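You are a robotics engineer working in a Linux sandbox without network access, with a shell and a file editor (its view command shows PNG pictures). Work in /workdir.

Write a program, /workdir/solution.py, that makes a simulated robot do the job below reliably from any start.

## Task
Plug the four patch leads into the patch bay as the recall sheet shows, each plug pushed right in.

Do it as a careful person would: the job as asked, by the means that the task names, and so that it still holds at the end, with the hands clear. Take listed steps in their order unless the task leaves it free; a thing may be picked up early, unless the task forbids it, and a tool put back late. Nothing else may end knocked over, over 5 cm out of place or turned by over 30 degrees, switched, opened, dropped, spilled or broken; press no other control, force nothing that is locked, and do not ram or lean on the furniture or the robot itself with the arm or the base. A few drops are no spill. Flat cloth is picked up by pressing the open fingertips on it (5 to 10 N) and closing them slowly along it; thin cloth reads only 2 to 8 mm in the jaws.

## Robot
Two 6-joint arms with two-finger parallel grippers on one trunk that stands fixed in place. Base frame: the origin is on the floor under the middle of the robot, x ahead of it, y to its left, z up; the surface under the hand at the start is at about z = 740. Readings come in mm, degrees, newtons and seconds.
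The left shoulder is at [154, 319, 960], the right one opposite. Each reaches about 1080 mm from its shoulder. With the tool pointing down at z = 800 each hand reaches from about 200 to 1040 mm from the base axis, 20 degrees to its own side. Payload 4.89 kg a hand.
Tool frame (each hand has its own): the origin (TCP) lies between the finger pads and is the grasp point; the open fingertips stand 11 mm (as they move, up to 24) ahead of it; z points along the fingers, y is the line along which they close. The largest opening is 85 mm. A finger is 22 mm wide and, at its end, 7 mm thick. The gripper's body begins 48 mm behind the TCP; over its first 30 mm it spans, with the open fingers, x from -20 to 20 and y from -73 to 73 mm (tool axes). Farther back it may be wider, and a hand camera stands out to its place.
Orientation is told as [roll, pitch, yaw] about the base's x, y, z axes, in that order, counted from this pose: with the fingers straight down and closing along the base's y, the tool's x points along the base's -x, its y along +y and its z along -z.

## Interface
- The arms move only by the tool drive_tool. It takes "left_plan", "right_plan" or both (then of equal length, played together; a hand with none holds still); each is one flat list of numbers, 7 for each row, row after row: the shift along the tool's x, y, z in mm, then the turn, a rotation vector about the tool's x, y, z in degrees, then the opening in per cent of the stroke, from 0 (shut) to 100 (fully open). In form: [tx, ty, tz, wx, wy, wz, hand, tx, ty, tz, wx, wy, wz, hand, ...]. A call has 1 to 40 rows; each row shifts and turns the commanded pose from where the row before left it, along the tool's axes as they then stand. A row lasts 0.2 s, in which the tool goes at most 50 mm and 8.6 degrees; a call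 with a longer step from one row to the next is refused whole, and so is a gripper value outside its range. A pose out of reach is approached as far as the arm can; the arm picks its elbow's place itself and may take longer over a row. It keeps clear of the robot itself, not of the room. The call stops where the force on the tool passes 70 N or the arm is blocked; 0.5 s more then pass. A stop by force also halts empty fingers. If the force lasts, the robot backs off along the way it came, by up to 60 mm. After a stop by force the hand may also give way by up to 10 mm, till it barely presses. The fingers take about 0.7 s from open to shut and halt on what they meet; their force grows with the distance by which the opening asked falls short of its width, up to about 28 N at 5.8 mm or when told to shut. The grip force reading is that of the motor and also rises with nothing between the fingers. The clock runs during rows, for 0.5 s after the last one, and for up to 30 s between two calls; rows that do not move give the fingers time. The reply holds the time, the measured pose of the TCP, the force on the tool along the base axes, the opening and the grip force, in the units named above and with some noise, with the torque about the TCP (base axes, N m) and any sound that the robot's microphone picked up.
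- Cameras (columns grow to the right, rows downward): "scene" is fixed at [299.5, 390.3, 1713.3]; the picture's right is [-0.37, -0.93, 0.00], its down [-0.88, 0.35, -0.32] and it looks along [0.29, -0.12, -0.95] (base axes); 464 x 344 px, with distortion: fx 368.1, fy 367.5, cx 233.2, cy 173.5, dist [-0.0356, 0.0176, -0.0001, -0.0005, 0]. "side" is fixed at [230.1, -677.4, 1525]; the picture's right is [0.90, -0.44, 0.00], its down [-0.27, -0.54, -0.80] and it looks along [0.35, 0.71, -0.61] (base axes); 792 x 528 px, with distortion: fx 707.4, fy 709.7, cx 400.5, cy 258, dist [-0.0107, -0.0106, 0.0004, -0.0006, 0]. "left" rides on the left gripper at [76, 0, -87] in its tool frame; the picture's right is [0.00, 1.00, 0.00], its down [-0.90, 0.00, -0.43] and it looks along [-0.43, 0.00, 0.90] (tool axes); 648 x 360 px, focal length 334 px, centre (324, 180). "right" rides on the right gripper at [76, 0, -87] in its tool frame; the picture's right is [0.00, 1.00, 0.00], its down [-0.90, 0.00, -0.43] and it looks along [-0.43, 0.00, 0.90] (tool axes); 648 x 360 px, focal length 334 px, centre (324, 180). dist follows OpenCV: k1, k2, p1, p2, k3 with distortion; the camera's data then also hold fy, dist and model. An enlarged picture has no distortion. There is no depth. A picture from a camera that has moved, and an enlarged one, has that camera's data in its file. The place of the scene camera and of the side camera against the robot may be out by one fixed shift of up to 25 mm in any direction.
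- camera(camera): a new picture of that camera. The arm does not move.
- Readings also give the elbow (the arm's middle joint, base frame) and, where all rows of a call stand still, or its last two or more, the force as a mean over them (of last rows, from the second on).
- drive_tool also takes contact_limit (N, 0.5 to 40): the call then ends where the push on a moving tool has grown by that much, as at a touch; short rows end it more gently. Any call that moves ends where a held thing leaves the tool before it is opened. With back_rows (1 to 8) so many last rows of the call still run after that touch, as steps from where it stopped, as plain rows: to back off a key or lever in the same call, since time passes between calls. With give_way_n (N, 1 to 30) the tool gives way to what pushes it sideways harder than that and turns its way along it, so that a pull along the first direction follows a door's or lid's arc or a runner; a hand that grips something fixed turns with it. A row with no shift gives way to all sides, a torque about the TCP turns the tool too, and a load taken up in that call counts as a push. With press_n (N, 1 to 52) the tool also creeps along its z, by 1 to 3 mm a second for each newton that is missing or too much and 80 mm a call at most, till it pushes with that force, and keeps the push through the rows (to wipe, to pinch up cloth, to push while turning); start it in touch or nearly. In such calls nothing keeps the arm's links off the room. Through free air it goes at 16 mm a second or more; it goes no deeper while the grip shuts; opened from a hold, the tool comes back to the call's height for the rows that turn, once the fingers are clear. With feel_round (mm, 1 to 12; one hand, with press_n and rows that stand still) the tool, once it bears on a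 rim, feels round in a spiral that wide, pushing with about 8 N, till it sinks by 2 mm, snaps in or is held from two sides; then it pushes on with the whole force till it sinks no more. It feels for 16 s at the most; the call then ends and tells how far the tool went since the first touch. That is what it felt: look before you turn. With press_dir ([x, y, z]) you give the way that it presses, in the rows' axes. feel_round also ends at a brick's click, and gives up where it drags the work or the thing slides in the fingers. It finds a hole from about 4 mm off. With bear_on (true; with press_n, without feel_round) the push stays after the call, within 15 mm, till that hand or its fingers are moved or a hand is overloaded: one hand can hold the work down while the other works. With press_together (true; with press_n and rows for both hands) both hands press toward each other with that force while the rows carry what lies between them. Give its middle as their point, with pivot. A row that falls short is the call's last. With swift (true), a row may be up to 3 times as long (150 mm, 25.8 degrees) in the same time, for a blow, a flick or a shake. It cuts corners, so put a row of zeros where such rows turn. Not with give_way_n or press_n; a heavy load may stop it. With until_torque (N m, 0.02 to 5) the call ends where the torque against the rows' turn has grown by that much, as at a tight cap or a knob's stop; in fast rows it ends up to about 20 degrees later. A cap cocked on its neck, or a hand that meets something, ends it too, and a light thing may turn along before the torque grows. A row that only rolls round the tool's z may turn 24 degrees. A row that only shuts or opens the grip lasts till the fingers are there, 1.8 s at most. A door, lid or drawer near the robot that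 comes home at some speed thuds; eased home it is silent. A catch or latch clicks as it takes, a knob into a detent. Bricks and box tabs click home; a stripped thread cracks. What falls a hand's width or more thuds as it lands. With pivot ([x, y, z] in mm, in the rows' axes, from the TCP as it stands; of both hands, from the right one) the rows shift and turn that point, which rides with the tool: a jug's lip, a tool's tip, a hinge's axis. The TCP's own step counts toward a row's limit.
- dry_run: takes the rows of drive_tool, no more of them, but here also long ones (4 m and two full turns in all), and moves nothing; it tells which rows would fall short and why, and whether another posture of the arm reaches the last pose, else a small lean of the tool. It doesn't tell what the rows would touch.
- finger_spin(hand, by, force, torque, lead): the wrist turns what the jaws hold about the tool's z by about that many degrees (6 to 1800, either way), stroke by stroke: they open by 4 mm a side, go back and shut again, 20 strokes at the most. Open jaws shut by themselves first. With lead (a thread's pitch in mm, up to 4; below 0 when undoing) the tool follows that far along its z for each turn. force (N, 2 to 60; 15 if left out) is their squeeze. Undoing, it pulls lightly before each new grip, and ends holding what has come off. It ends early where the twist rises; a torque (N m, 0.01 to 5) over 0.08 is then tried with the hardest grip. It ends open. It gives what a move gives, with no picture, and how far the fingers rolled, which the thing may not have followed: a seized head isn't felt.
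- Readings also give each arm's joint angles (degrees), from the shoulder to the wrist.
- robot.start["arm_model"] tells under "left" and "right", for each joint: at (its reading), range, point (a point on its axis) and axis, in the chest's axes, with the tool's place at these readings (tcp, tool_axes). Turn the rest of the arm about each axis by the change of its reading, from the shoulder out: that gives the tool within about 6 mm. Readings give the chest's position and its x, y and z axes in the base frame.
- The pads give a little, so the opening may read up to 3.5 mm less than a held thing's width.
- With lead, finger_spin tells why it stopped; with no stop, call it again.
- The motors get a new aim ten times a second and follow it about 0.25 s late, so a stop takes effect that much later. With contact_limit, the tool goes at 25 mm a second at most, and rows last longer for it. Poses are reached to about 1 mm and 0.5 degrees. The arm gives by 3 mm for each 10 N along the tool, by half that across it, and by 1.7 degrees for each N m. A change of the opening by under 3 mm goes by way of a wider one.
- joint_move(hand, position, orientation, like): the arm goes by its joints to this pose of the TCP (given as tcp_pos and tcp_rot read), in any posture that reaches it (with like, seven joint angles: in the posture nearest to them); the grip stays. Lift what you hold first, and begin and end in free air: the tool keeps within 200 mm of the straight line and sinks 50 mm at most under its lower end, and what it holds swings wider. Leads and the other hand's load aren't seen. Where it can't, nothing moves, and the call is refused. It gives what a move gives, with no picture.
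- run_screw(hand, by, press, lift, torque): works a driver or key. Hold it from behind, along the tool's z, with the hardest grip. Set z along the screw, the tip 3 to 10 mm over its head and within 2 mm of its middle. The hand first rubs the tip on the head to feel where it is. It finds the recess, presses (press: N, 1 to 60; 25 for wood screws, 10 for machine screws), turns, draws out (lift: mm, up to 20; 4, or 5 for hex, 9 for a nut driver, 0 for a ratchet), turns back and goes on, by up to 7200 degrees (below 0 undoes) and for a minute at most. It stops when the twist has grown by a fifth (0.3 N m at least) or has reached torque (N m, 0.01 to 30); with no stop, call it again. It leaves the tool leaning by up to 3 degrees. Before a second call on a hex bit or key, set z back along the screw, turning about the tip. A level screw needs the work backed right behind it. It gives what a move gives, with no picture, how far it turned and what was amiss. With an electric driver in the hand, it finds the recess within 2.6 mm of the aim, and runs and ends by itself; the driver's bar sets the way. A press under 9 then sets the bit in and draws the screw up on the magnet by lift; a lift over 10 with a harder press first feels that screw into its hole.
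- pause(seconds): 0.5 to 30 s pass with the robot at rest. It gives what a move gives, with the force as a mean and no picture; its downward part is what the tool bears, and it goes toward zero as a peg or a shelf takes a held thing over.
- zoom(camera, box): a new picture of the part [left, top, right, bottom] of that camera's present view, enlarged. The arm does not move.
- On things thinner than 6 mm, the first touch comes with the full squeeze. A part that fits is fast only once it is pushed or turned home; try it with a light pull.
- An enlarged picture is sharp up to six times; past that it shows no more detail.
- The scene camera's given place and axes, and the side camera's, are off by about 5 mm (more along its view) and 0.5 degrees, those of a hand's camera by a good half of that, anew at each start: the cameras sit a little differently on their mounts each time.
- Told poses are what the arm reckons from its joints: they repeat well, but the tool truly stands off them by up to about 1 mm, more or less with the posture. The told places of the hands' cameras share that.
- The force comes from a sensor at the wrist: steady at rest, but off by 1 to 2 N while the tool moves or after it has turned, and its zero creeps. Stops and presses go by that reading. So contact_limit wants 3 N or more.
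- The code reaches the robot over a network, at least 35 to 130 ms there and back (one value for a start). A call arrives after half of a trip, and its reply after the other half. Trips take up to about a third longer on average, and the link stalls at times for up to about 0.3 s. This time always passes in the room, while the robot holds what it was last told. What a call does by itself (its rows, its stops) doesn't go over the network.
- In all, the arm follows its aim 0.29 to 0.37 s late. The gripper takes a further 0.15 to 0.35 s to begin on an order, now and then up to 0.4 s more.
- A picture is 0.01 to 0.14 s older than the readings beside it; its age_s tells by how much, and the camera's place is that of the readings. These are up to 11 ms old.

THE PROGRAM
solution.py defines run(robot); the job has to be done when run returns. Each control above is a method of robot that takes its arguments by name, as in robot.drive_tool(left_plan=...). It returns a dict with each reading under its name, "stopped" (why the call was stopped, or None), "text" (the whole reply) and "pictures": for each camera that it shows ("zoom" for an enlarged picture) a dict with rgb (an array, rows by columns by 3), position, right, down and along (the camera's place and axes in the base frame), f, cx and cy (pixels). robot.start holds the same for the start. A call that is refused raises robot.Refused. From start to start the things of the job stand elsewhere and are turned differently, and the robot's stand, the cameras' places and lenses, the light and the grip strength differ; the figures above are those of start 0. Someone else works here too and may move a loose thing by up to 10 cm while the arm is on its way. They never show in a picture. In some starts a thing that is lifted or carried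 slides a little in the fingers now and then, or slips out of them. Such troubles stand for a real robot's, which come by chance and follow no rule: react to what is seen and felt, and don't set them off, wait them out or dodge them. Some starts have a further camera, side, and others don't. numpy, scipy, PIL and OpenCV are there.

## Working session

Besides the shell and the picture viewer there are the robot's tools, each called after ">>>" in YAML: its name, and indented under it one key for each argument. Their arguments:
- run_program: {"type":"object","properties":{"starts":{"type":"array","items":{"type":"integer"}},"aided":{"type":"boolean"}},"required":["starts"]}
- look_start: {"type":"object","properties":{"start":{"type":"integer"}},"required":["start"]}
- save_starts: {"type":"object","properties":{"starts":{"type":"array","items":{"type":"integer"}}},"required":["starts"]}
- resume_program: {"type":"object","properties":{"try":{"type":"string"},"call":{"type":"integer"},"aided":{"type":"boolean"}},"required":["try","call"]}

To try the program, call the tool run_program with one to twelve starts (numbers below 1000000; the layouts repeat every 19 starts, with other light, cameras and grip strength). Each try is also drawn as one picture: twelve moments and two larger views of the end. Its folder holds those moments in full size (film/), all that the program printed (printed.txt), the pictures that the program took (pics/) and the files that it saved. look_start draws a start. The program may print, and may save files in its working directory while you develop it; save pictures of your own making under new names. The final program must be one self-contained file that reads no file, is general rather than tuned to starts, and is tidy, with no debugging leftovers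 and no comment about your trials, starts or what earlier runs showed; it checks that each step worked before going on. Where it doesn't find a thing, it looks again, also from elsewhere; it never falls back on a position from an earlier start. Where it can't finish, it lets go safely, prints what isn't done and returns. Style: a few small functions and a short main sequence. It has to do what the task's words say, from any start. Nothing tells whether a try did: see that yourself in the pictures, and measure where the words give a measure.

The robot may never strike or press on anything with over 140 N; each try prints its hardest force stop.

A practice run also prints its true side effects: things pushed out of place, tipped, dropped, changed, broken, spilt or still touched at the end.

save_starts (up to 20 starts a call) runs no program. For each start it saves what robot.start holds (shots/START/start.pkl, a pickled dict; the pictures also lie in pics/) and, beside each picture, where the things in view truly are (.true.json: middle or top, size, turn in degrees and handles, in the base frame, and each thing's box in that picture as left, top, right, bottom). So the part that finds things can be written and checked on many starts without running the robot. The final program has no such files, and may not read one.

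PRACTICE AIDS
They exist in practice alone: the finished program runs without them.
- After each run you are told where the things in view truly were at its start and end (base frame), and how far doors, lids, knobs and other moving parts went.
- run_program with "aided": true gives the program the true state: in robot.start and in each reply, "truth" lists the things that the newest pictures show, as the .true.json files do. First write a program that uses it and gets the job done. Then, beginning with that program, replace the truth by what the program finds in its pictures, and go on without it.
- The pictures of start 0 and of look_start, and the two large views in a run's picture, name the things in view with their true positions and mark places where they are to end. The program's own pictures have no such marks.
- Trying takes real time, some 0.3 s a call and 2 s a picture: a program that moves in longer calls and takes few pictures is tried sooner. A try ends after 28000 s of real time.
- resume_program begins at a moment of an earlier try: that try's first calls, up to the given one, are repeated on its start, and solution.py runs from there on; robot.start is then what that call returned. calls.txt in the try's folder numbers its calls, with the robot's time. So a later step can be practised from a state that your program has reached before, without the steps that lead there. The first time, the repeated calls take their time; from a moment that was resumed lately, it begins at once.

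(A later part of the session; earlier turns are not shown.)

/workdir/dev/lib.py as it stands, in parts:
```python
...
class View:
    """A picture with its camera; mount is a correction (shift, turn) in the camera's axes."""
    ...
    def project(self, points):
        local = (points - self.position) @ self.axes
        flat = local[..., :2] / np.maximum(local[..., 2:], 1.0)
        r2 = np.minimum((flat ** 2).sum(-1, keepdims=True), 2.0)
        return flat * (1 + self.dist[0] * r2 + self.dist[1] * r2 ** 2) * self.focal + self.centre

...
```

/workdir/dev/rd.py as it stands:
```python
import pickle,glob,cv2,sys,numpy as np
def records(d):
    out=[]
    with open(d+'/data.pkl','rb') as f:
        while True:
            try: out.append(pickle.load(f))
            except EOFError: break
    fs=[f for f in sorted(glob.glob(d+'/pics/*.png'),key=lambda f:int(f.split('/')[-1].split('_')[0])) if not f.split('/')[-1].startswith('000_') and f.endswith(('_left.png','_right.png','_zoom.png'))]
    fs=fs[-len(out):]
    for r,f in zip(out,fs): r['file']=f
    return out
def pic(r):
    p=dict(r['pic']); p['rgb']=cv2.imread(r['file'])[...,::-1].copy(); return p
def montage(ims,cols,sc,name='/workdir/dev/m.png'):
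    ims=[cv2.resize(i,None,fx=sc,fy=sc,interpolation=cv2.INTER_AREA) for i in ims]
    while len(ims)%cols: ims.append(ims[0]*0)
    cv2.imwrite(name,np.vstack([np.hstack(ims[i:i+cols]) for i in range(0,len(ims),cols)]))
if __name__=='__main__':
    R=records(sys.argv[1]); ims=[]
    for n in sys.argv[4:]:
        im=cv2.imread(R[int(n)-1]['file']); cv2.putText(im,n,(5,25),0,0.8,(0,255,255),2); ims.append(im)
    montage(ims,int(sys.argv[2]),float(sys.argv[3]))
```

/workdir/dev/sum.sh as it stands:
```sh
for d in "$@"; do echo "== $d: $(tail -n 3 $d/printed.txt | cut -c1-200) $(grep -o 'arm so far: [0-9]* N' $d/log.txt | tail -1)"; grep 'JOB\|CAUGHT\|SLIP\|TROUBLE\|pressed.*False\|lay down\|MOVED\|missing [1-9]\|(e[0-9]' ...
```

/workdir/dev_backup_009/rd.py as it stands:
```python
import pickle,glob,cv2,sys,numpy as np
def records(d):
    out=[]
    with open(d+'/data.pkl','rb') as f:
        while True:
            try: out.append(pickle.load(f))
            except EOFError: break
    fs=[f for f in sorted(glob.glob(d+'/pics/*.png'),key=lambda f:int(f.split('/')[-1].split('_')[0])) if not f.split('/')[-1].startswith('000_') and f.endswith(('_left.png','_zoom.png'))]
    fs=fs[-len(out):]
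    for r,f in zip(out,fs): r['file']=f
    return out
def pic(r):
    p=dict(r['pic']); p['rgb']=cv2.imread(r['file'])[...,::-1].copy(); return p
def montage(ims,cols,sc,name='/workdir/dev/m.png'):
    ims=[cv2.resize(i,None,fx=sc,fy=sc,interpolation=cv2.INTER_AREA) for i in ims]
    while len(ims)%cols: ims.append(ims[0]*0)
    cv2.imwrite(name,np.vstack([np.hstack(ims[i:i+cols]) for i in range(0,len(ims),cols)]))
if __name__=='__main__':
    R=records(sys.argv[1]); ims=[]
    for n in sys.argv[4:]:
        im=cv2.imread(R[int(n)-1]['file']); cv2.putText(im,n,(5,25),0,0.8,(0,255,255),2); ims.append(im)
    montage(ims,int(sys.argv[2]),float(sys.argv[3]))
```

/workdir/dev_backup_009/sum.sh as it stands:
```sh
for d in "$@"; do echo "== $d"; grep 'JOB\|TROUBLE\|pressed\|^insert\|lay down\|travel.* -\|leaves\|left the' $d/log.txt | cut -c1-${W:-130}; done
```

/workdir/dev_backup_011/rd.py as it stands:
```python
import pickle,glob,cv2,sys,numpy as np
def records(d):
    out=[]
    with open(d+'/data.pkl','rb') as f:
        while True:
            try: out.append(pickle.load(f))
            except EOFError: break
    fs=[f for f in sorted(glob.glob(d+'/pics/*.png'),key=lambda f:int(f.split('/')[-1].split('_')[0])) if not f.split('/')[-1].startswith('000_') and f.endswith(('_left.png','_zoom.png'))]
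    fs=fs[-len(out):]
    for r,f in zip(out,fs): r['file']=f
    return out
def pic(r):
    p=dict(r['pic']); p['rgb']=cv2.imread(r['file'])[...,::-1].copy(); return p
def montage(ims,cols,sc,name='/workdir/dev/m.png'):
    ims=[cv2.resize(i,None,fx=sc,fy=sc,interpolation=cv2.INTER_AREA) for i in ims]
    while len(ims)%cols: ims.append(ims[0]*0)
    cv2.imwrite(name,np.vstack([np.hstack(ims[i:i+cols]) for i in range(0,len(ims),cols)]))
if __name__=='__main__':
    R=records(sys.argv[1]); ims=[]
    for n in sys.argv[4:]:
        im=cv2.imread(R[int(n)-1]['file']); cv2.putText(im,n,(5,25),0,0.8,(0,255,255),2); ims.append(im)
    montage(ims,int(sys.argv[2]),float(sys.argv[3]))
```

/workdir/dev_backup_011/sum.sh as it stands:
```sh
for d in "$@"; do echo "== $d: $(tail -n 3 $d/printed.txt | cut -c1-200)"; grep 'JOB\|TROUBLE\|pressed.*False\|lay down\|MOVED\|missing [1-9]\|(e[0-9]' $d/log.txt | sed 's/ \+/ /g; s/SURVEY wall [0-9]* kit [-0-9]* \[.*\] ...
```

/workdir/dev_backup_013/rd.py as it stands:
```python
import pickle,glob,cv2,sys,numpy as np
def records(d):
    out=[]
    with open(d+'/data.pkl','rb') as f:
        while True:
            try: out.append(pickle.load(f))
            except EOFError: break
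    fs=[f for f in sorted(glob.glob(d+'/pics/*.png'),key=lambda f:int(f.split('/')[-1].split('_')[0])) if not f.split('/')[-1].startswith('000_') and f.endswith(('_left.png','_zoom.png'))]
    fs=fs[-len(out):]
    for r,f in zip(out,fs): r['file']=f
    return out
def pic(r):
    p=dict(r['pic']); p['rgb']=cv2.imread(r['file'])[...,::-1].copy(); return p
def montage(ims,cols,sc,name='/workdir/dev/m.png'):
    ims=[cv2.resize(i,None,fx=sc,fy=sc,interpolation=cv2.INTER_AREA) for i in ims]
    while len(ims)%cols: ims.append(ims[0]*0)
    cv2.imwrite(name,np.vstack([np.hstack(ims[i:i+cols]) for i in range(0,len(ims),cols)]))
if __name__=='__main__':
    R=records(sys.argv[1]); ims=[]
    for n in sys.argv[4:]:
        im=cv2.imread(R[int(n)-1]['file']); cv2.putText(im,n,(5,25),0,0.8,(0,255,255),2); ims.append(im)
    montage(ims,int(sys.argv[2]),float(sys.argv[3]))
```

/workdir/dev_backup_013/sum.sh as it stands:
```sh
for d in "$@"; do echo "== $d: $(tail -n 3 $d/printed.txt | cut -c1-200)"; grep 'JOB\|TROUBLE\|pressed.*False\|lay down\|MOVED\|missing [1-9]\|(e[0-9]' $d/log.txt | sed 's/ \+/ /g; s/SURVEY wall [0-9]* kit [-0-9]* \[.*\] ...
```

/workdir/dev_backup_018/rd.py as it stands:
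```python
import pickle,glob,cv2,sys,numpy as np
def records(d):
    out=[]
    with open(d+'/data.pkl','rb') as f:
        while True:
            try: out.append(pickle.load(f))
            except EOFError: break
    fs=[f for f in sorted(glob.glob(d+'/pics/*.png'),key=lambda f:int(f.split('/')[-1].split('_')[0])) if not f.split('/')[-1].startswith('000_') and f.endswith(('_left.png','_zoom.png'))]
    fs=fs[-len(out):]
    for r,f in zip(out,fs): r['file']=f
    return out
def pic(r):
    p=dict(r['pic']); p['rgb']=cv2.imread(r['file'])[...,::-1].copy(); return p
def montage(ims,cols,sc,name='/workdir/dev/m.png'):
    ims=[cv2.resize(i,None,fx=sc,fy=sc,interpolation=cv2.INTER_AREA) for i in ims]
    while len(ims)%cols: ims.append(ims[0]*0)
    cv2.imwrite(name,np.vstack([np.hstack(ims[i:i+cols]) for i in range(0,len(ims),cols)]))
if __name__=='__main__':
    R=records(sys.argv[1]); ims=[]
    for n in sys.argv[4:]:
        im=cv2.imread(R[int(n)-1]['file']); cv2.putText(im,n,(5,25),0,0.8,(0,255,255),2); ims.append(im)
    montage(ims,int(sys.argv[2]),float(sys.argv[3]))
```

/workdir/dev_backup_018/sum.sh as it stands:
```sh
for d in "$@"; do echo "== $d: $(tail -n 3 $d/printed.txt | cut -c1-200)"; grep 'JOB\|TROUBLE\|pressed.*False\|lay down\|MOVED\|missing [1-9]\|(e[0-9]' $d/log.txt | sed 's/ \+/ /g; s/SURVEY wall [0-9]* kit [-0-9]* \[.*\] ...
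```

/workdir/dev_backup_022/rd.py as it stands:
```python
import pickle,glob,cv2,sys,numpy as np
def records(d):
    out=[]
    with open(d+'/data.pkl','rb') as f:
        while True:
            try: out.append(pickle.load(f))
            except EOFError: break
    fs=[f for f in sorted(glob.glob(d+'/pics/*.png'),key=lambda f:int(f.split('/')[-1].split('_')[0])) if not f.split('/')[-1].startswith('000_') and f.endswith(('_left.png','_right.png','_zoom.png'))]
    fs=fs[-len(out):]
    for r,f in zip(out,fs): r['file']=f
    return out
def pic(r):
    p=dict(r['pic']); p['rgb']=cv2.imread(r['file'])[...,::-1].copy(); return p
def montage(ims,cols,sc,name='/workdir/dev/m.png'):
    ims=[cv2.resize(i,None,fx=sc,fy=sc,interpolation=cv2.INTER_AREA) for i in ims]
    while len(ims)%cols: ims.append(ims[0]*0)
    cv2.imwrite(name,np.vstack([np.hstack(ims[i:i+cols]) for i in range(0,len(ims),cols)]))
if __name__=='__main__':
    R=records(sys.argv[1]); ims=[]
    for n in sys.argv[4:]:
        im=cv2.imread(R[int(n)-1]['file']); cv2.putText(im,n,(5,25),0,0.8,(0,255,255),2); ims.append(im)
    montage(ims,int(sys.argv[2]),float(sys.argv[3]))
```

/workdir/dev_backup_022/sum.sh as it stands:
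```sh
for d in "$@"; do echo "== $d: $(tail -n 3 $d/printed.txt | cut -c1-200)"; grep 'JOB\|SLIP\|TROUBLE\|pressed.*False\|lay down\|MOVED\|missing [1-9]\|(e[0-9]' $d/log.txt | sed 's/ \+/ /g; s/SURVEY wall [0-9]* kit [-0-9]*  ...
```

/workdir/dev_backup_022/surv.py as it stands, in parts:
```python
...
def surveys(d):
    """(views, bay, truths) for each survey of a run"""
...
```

View /workdir/dev/m.png

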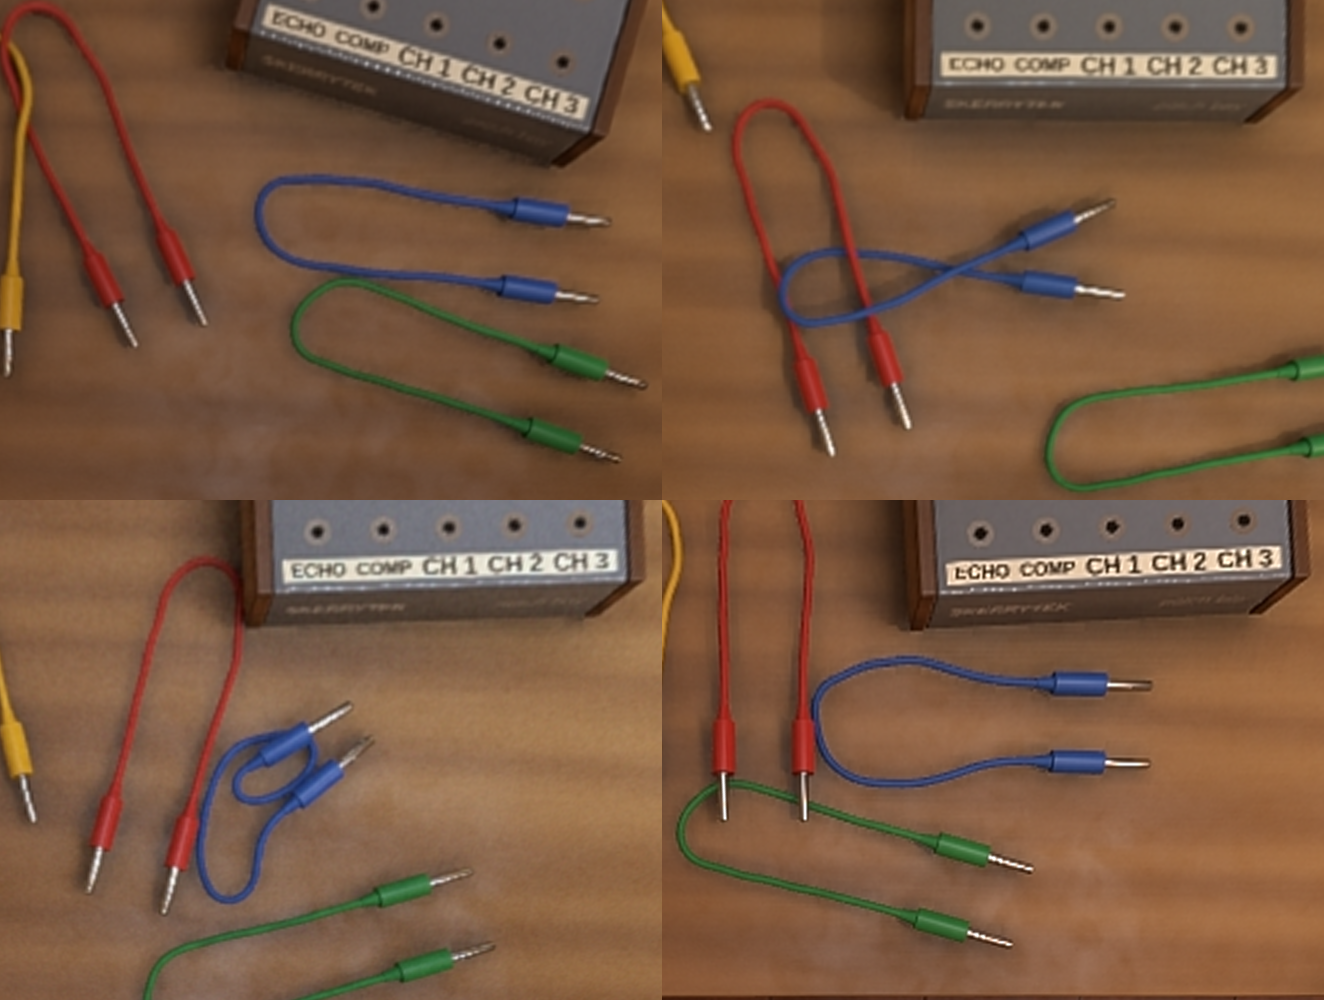

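```bash
cd /workdir; grep -v 'picture\|^travel\|^bay\|loose \[' runs/024_start24/log.txt | grep -B3 "didn't come up" | grep -v '^--' | sed 's/ \+/ /g; s/stopped in row \([0-9]*\) (left hand): the force on the tool changed.*/STOP \1/; s/\[.contact_limit.\]/c/' | awk '/TROUBLE/{print prev} {prev=$0}' | cut -c1-120; cd dev; cat surv.py t15.py; python3 - <<'E'
from surv import *
R,bay,white,S=surveys('../runs/024_start24')
print([t for t in R[S[13][1]-1]['truth'] if 'red' in t['name']])
E
```

```text
 . 1102.0 l [574.8 156.9 806.4] [ 18.3 -56.6 -7.3] F [0.2 0.2 0.2] w 0.0 31.1 [] 
 . 1193.1 l [587. 151.2 805.7] [ -4.8 -10.1 -147. ] F [ 0. 0. -0.1] w 0.0 31.0 [] 
 . 1243.2 l [580.4 161.2 829. ] [ 16.1 -29.9 -77.1] F [-0.5 0. 0. ] w 0.0 30.1 [] 
 . 1291.8 l [579.1 137. 801.1] [ 43. -20.9 -47.2] F [0.3 0.2 0.4] w 0.0 30.7 [] 
 . 1339.7 l [581.6 155.9 808.8] [-15.8 35.1 71.7] F [ 0.1 -0.5 0.1] w 0.0 31.2 [] 
 . 1390.2 l [580.1 162.6 826.4] [-23. 46.2 90. ] F [ 0.2 0.2 -0.3] w 0.0 30.8 [] 
 . 1441.8 l [582.9 149.8 811.3] [ 4.7 -10.6 -105.2] F [0.2 0. 0.6] w 0.0 30.9 [] 
 . 1490.9 l [574.3 152.7 802.1] [ 38.8 -25. -71. ] F [ 0.1 -0.2 0. ] w 0.0 30.7 [] 
 . 1598.0 l [593. 125. 802.6] [ 6.6 8.5 -171. ] F [-0.1 -0.2 -0.3] w 0.0 30.7 [] 
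 . 1648.0 l [588.9 120.3 785.4] [ 10.4 41.7 -149.4] F [-0.1 -0.2 -0.3] w 0.0 30.2 [] 
 . 1760.0 l [610.2 81. 779.1] [-8. 17.1 23.9] F [-1.3 -0.1 3.1] w 0.0 30.0 [] 
import re
from lib import *
from rd import *
def surveys(d):
    """(views, bay, truths) for each survey of a run"""
    R=records(d); L=open(d+'/log.txt').read().split('\n')
    cal=[l for l in L if l.startswith('calib')][-1]
    v=[float(x) for x in re.findall(r'-?\d+\.\d*',cal.split(']')[0])]
    bay=Frame(v[:3],v[3]); out=[]; ns=[]
    first=None
    for l in L:
        if l.startswith('   picture'): ns.append(int(l.split()[1]))
        if l.startswith('calib'): first=ns[-4]
        if l.startswith('SURVEY'): out.append(ns[-4:])
    white=label_white(View(pic(R[first-1]),R[-1]['mount']),bay)
    return R,bay,white,out
def mkview(r,white):
    v=View(pic(r),r['mount']); v.masks=colour_masks(v.rgb,white); v.clear=clear_of_fingers(v,r['position'],tool_axes(r['rpy']),r['width']); return v
def truths(rs):
    out=[]; cen=[]
    for r in rs[::-1]:
        out+=[p for p in dbg_true(r['truth']) if all(np.linalg.norm(p.centre-q.centre)>6 for q in out)]
    for r in rs[::-1]:
        for t in r['truth']:
            if t['name'].endswith(' plug'):
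                c=np.array(t['centre'])
                if all(np.linalg.norm(c-p.at(8.5))>5 for p in out): out.append(Plug(t['name'].split()[0],c+[0,0,8.5*(t['tilt']<10 or t['tilt']>170)],-UP,-1))
    return out
from surv import *
import time,lib,sys
lib.dbg=lambda *a: print(*a)
def state(d,k,filled):
    R,bay,white,S=surveys('../runs/'+d); ns=S[k]
    L=[l for l in open('../runs/'+d+'/log.txt') if l.startswith('SURVEY')][k]
    room=Room(bay); room.white=white; room.wall=int(L.split()[2]); room.kit=int(L.split()[4]); room.views=[mkview(R[n-1],white) for n in ns]
    if filled is None: filled=[j for j in ORDER if "'"+j+"'" in L]
    room.filled=set(filled); room.seated=set(filled)
    t0=time.time(); follow_bay(room); room.clouds,spots=find_clouds(room.views,room.home)
    room.loose=[plug for colour in SHEET for plug in find_plugs(room.views, colour, spots[colour], [room.plug_in(jack) for jack in room.tied(colour)], room.doubted)]
    print(filled,room.loose,round(time.time()-t0,1)); return room
if __name__=='__main__':
  for a in sys.argv[1:]:
    d,k,*last=a.split(':'); room=state(d,int(k),None); room.last=last[0] if last else None; t0=time.time()
    jack,g=next_job(room); print('->',jack,g and (g.position,tool_rpy(g.axes),g.style),round(time.time()-t0,1))
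[{'name': 'red patch lead', 'centre': [623.0, 135.0, 800.0], 'corners': [[569.0, 134.0, 767.0], [596.0, 96.0, 815.0], [676.0, 134.0, 822.0], [673.0, 204.0, 830.0]], 'top_z': 838.0}, {'name': 'red plug', 'centre': [625.0, 115.0, 747.0], 'size': [14.0, 14.0, 72.0], 'yaw': -157.0, 'tilt': 90, 'foot_top_z': [738.0, 756.0]}, {'name': 'red plug', 'centre': [673.0, 203.0, 796.0], 'size': [14.0, 14.0, 72.0], 'yaw': -58.0, 'tilt': 0, 'foot_top_z': [760.0, 832.0]}]
```

```bash
cd /workdir; W=125 sh dev/sum.sh runs/024_start33 runs/024_start52 runs/024_start37 | sed 's/True False/d/; s/False False/stop/; s/False True/cable/'
```

```text
== runs/024_start33: All four leads are plugged in. arm so far: 77 N
JOB KEYS <blue [686.5 174. 747. ] [-59. -81. -0.] q0.96> (210, 0, 0, 6.3) stop 6.6
lay down at <blue [595.1 230.6 747. ] [ 0. 100. 0.] q1.00>
JOB KEYS <blue [600.2 227.8 747. ] [30. 96. 0.] q0.94> (-30, 0, 0, 6.3) stop 9.4
lay down at <blue [595.1 230.6 747. ] [ 0. 100. 0.] q1.00>
JOB KEYS <blue [654.1 171. 747. ] [93. 37. 0.] q0.89> (55, 15, 0, 6.3) d 10.9
SLIP 22 az 11 pitch -7.2 tip 4.7 5.6 q0.74 
  seen r98 r97 y93 y93 g100 g99 missing 1
  seen r99 r98 g100 g100 missing 3
JOB KEYS <blue [821.7 135.1 804. ] [ -0. -0. -100.] q1.00> (45, 0, 8, 11.0) d -0.6
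JOB AMP <green [673.9 12.7 747. ] [-73. -69. 0.] q0.99> (35, 0, 0, 6.3) d 3.5
  seen r97 r97 y97 b94 g100 missing 1
JOB CH 1 <blue [805.1 89.8 797.7] [-81. -51. -28.] q0.94> (-30, 0, 8, 6.3) stop 18.9
lay down at <blue [679.4 146.1 766.5] [-78. -16. -60.] q1.00>
JOB CH 1 <blue [721.2 143.1 775.9] [-65. 4. -76.] q0.98> (45, 0, 0, 8.5) d 1.8
  seen r98 r97 y96 g99 missing 1
JOB BASS <yellow [670.7 409.5 747. ] [-82. -58. -0.] q0.96> (-30, 0, 0, 6.3) stop 6.2
lay down at <yellow [595.1 80.6 747. ] [ 0. -100. 0.] q1.00>
  seen r97 r95 y100 g99 missing 1
JOB BASS <yellow [590.3 84.1 747. ] [-27. -96. 0.] q1.00> (45, 0, 0, 6.3) d 1.3
  seen r96 r95 y83(e24) g98 missing 0
JOB CH 3 <yellow [789.7 256.3 778.6] [-86. 15. -49.] q0.83> (-30, 0, 0, 14.0) cable 10.9
lay down at <yellow [683.5 126.5 766.5] [-78. -16. -60.] q1.00>
TROUBLE caught
JOB CH 3 <yellow [719.3 156. 773.4] [-70. -10. -70.] q0.97> (45, 0, 0, 11.0) d 0.9
JOB MIC <red [691.3 323.2 747. ] [-100. -3. -0.] q0.98> (45, 0, 0, 6.3) d 0.9
pressed [-3.2 -0.7 4.7] False
JOB push home MIC 0.2
JOB COMP <red [690. 164.4 765.3] [-85. -12. -51.] q0.97> (45, 0, 8, 11.0) d -0.4
JOB ECHO <green [742.2 52.5 769. ] [-49. -64. -60.] q0.99> (45, 0, 45, 8.5) d 1.6
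== runs/024_start52: All four leads are plugged in. arm so far: 72 N
JOB KEYS <blue [685.7 173.3 747. ] [-60. -80. 0.] q0.98> (210, 0, 0, 6.3) stop 6.5
lay down at <blue [595.4 230.5 747. ] [ 0. 100. 0.] q1.00>
JOB KEYS <blue [598.2 227.6 747. ] [27. 96. 0.] q0.97> (-30, 0, 0, 6.3) stop 9.5
lay down at <blue [595.4 230.5 747. ] [ 0. 100. 0.] q1.00>
JOB KEYS <blue [651.7 173.1 751.2] [91. 42. 6.] q0.90> (45, 30, 8, 8.5) d 8.2
CAUGHT [ 0.3 -2.7 -0.1] [ 12.1 -109.3] 41.289314402367694
TROUBLE no entry
TROUBLE the plug was lost on its way
  seen r97 r97 y96 b99 b95 g100 g100 missing 1
JOB KEYS <blue [641. 113. 764.6] [ 10. 86. -50.] q0.99> (45, 0, -8, 11.0) d 1.7
  seen r98 r98 y97 b98 g100 g100 missing 1
JOB CH 1 <blue [796.6 133.5 798.5] [-83. -49. -26.] q0.98> (45, -15, 8, 6.3) d 7.2
TROUBLE the plug didn't come up with the fingers
JOB AMP <green [673.6 11.3 747. ] [-67. -74. -0.] q1.00> (45, 30, 0, 6.3) d 2.4
SLIP 42 az 12 pitch 2.9 tip -3.3 5.1 q0.58 | err -3.3 3.3 0.1 y -0.9
JOB CH 1 <blue [798.5 142. 798.6] [-98. -20. -6.] q0.96> (-30, -15, 0, 6.3) stop 18.2
lay down at <blue [696. 67.9 768.3] [-78. -16. -60.] q1.00>
JOB CH 1 <blue [754.1 95.6 800.5] [-62. -55. -56.] q1.00> (45, 0, 25, 6.3) d 4.7
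SLIP 56 az -48 pitch -24.5 tip 22.0 2.0 q0.94 | err -2.9 0.4 -0.4 y -1.4
lay down at <blue [679.7 146.2 768.3] [-78. -16. -60.] q1.00>
JOB CH 1 <blue [740.6 110.6 785.4] [-21. -30. -93.] q0.98> (45, 15, 25, 8.5) d 2.8
JOB BASS <yellow [644.1 446.6 747. ] [-85. -53. -0.] q0.94> (-30, 0, -8, 4.0) stop 9.8
lay down at <yellow [595.4 80.5 747. ] [ 0. -100. 0.] q1.00>
JOB BASS <yellow [598.5 87.4 747. ] [ 19. -98. 0.] q0.98> (45, 0, 0, 6.3) d 1.3
JOB CH 3 <yellow [651.6 207.5 752.4] [-68. 70. -21.] q0.96> (45, 0, -8, 11.0) d 0.7
JOB MIC <red [692.5 312.1 747. ] [-99. -13. 0.] q0.98> (35, 0, 0, 6.3) d 2.9
JOB COMP <red [638.7 191.6 755.3] [-95. 15. -28.] q1.00> (45, 0, -8, 11.0) d 0.6
JOB ECHO <green [735.3 54.9 767.4] [-87. -37. -33.] q0.98> (-30, 0, 8, 11.0) stop 8.3
TROUBLE something lies in the way to the plug
JOB ECHO <green [735.1 55.4 767.9] [-71. -40. -57.] q1.00> (35, 0, 25, 11.0) d 0.8
== runs/024_start37: All four leads are plugged in. 
JOB KEYS <blue [745.2 125.3 747. ] [ -3. -100. 0.] q0.99> (45, 0, 0, 6.3) d 0.8
JOB CH 1 <blue [812.5 85.8 768.4] [-79. 17. -59.] q1.00> (35, 0, -8, 11.0) d 0.9
JOB AMP <green [691.1 195.7 747. ] [-27. -96. -0.] q1.00> (45, 0, 0, 6.3) d 0.8
JOB BASS <yellow [749.2 437.5 747. ] [-99. 11. -0.] q0.94> (45, -15, 0, 6.3) d 4.8
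JOB CH 3 <yellow [761.6 148. 759.5] [-90. 20. -38.] q0.97> (45, 0, 0, 11.0) d 0.1
JOB MIC <red [758.1 350.6 747. ] [-100. 5. 0.] q0.97> (35, 0, 0, 6.3) d 6.0
TROUBLE the plug didn't come up with the fingers
JOB MIC <red [759.9 354.5 747. ] [-99. 11. 0.] q0.95> (45, -30, 0, 6.3) d 4.6
TROUBLE the plug didn't come up with the fingers
JOB MIC <red [760.3 354. 747. ] [-100. 10. 0.] q0.97> (22, 0, 0, 2.5) cable 11.4
lay down at <red [683. 70.1 747. ] [ 0. -100. 0.] q1.00>
JOB MIC <red [699.7 336.4 747. ] [-43. 90. 0.] q1.00> (45, 0, 0, 6.3) d 1.6
JOB COMP <red [774.7 190. 760.1] [-91. 11. -39.] q1.00> (45, 0, 8, 11.0) d 3.5
JOB ECHO <green [801.4 62.6 768.6] [-75. -31. -59.] q1.00> (35, 0, 8, 11.0) d 0.9
TROUBLE no entry
```

```bash
cd /workdir; for d in 024_start33 024_start52; do grep -v 'picture\|^bay\|loose \[' runs/$d/log.txt | grep -B6 -m1 'arm so far' | sed 's/ \+/ /g; s/stopped in row \([0-9]*\) (left hand): the force on the tool changed.*t[a-z]* *\[/STOP \1 [/; s/\[.contact_limit.\]/c/' | cut -c1-330; echo; done; grep -v 'picture\|^travel\|^bay\|loose \[' runs/024_start37/log.txt | grep -B4 "didn't come up" | sed 's/ \+/ /g; s/stopped in row \([0-9]*\) (left hand): the force on the tool changed.*/STOP \1/; s/\[.contact_limit.\]/c/' | cut -c1-190
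```

```text
 . 544.9 l [800.9 89.9 816.4] [-10.1 -41.7 33.7] F [-0.6 0. -0.2] w 13.6 20.9 [] 
 . 547.2 l [801. 89.8 850.5] [-10.2 -41.7 33.7] F [-0.2 0.1 -1.3] w 13.6 20.7 c 
 . 549.5 l [801.2 90.1 885.2] [-10.2 -41.7 33.7] F [ 0.6 -0.4 -0.6] w 13.6 20.7 c 
lay down at <blue [679.4 146.1 766.5] [-78. -16. -60.] q1.00>
travel 0 39.0
 . 557.0 l [667.9 144.1 833.1] [ 0.5 -66.8 11.5] F [ 3.7 -1.6 0.9] w 13.6 21.2 c 
 . 560.2 l [667.6 142.6 790.4] [ -0.2 -67.7 11.9] F [ 1.7 -0.3 1.1] w 13.6 21.1 c stopped in row 12 (left hand): the arm was blocked (forearm on something outside); the commanded pose is now the measured one ['the left forearm leant on something, up to 77 N', 'hardest press of base, trunk or arm so far: 77 N']

 . 598.4 l [795.8 142.6 852.4] [ 1.6 -35.8 -4.4] F [-1.9 0. -1.4] w 14.0 27.6 c 
 . 600.6 l [795.8 143.2 888.1] [ 1.6 -35.9 -4.4] F [-0.7 0.5 -1.3] w 14.0 27.7 c 
lay down at <blue [696. 67.9 768.3] [-78. -16. -60.] q1.00>
travel 0 31.2
 . 606.0 l [703.8 78. 852.1] [ 0.3 -62.1 9.2] F [2.9 0.8 0.6] w 14.0 27.8 c 
 . 608.5 l [685.2 65.1 834.4] [ 0. -66.9 11.9] F [1.4 0.9 0. ] w 14.0 28.0 c 
 . 611.9 l [684.3 64.5 813.3] [ -0.7 -67.3 12.5] F [1. 0. 0.2] w 14.0 27.6 c stopped in row 11 (left hand): the arm was blocked (forearm on something outside); the commanded pose is now the measured one ['the left forearm leant on something, up to 73 N', 'hardest press of base, trunk or arm so far: 72 N']

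close look <red [758.1 350.6 747. ] [-100. 5. 0.] q0.97> -> <red [757.9 351.5 745.1] [-100. 7. 1.] q0.94> 0.919315 true <red [755.4 352.9 747. ] [-99. 12. 0.] q1.00>
 . 479.6 l [771.4 350.9 778. ] [-0.1 34.7 -4.2] F [-0.4 1.5 5.2] w 24.9 0.0 c 
 . 480.7 l [771.5 350.5 777.4] [-0.2 34.7 -4.2] F [-0.2 0.4 2.2] w 25.3 0.0 c STOP 3
 . 482.3 l [771.9 350.6 778.5] [-0.1 35.2 -4.2] F [ 1. -0.1 3.2] w 0.0 17.2 [] 
TROUBLE the plug didn't come up with the fingers
--
close look <red [759.9 354.5 747. ] [-99. 11. 0.] q0.95> -> <red [759.7 354.8 745.3] [-99. 12. -1.] q0.97> 0.9684395 true <red [757.4 355.6 747. ] [-99. 15. 0.] q1.00>
 . 523.8 l [773.1 348.7 776.1] [ -0.4 45.3 -37.1] F [-0.1 0.1 7.6] w 39.6 0.6 c 
 . 525.0 l [772.9 348.4 776.2] [ -0.5 45.2 -37.1] F [0.5 0.5 3. ] w 39.2 1.3 c STOP 3
 . 527.1 l [773.1 348.5 777. ] [ 0.1 44.8 -36.8] F [-0.2 -0.2 5.2] w 0.0 12.1 [] 
TROUBLE the plug didn't come up with the fingers
```

```bash
cd /workdir; grep -B3 "close look <red" runs/024_start37/log.txt | grep picture; grep -A1 SURVEY runs/024_start37/log.txt | sed -n 16,20p | cut -c1-250; cd dev; python3 rd.py ../runs/024_start37 2 1.0 $(grep -B3 "close look <red" ../runs/024_start37/log.txt | grep picture | head -2 | awk '{print $2}')
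```

```text
   picture 51
   picture 56
   picture 65
   picture 73
SURVEY wall 578 kit -60 ['AMP', 'BASS', 'CH 1', 'CH 3', 'KEYS'] [] r97 r95 g100 missing 0
   loose [<red [758.1 350.6 746.2] [-100.    5.    6.] q0.97>, <red [761.9 332.6 745.5] [-92.  40.  -0.] q0.95>, <green [801.5  62.5 768.9] [-74. -31. -59.] q1.00>]
--
SURVEY wall 578 kit -60 ['AMP', 'BASS', 'CH 1', 'CH 3', 'KEYS'] [] r95 r94 g100 missing 0
   loose [<red [759.9 354.5 745.3] [-99.  11.   0.] q0.95>, <red [760.4 332.5 745.6] [-93.  36.   1.] q0.94>, <green [801.6  62.7 768.2] [-76. -30. -58.] q1.00>]
```

View /workdir/dev/m.png

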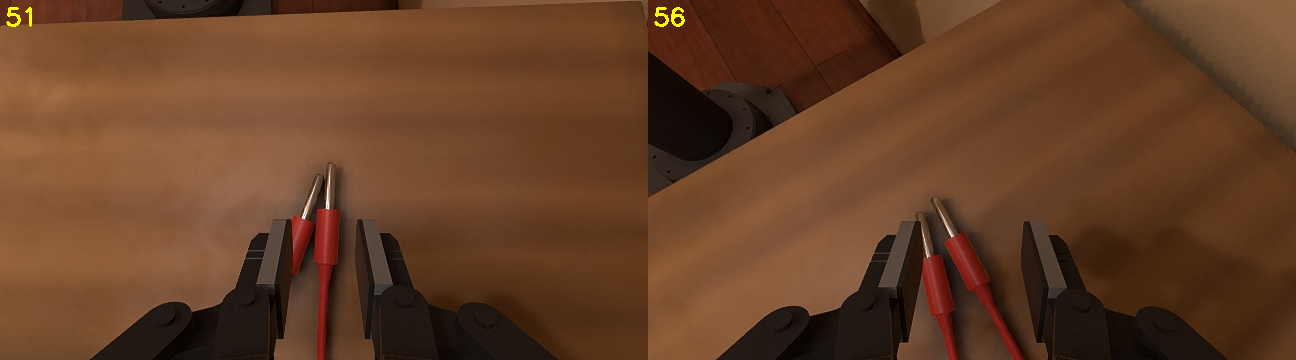

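```bash
cd /workdir/dev; grep -c SURVEY ../runs/024_start26/log.txt; grep SURVEY ../runs/024_start26/log.txt | tail -8 | cut -c1-140; python3 - <<'E'
from surv import *
R,bay,white,S=surveys('../runs/024_start26')
ims=[]
def crop(r,p,half):
    im=cv2.imread(r['file']); V=View(pic(r)); c=V.project(np.array(p,float)).astype(int)+400
    h=int(half*V.focal[0]/np.linalg.norm(p-V.position))
    im=cv2.copyMakeBorder(im,400,400,400,400,0)[max(c[1]-h,0):c[1]+h,max(c[0]-h,0):c[0]+h]
    return cv2.resize(im,(320,320),interpolation=cv2.INTER_CUBIC)
for k in (14,15,16):
    for n in S[k]: ims.append(crop(R[n-1],[899,330,750],130))
montage(ims,4,1.0)
E
```

```text
30
SURVEY wall 629 kit 24 ['AMP', 'BASS', 'CH 1', 'CH 3', 'ECHO', 'KEYS', 'MIC'] [] r97 missing 0
SURVEY wall 629 kit 24 ['AMP', 'BASS', 'CH 1', 'CH 3', 'ECHO', 'KEYS', 'MIC'] [] r95 missing 0
SURVEY wall 629 kit 24 ['AMP', 'BASS', 'CH 1', 'CH 3', 'ECHO', 'KEYS', 'MIC'] []  missing 1
SURVEY wall 629 kit 24 ['AMP', 'BASS', 'CH 1', 'CH 3', 'ECHO', 'KEYS', 'MIC'] [] r96 missing 0
SURVEY wall 629 kit 24 ['AMP', 'BASS', 'CH 1', 'CH 3', 'ECHO', 'KEYS', 'MIC'] [] r96 missing 0
SURVEY wall 629 kit 24 ['AMP', 'BASS', 'CH 1', 'CH 3', 'ECHO', 'KEYS', 'MIC'] []  missing 1
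SURVEY wall 629 kit 24 ['AMP', 'BASS', 'CH 1', 'CH 3', 'ECHO', 'KEYS', 'MIC'] [] r95 missing 0
SURVEY wall 629 kit 24 ['AMP', 'BASS', 'CH 1', 'CH 3', 'ECHO', 'KEYS', 'MIC'] [] r96 missing 0
```

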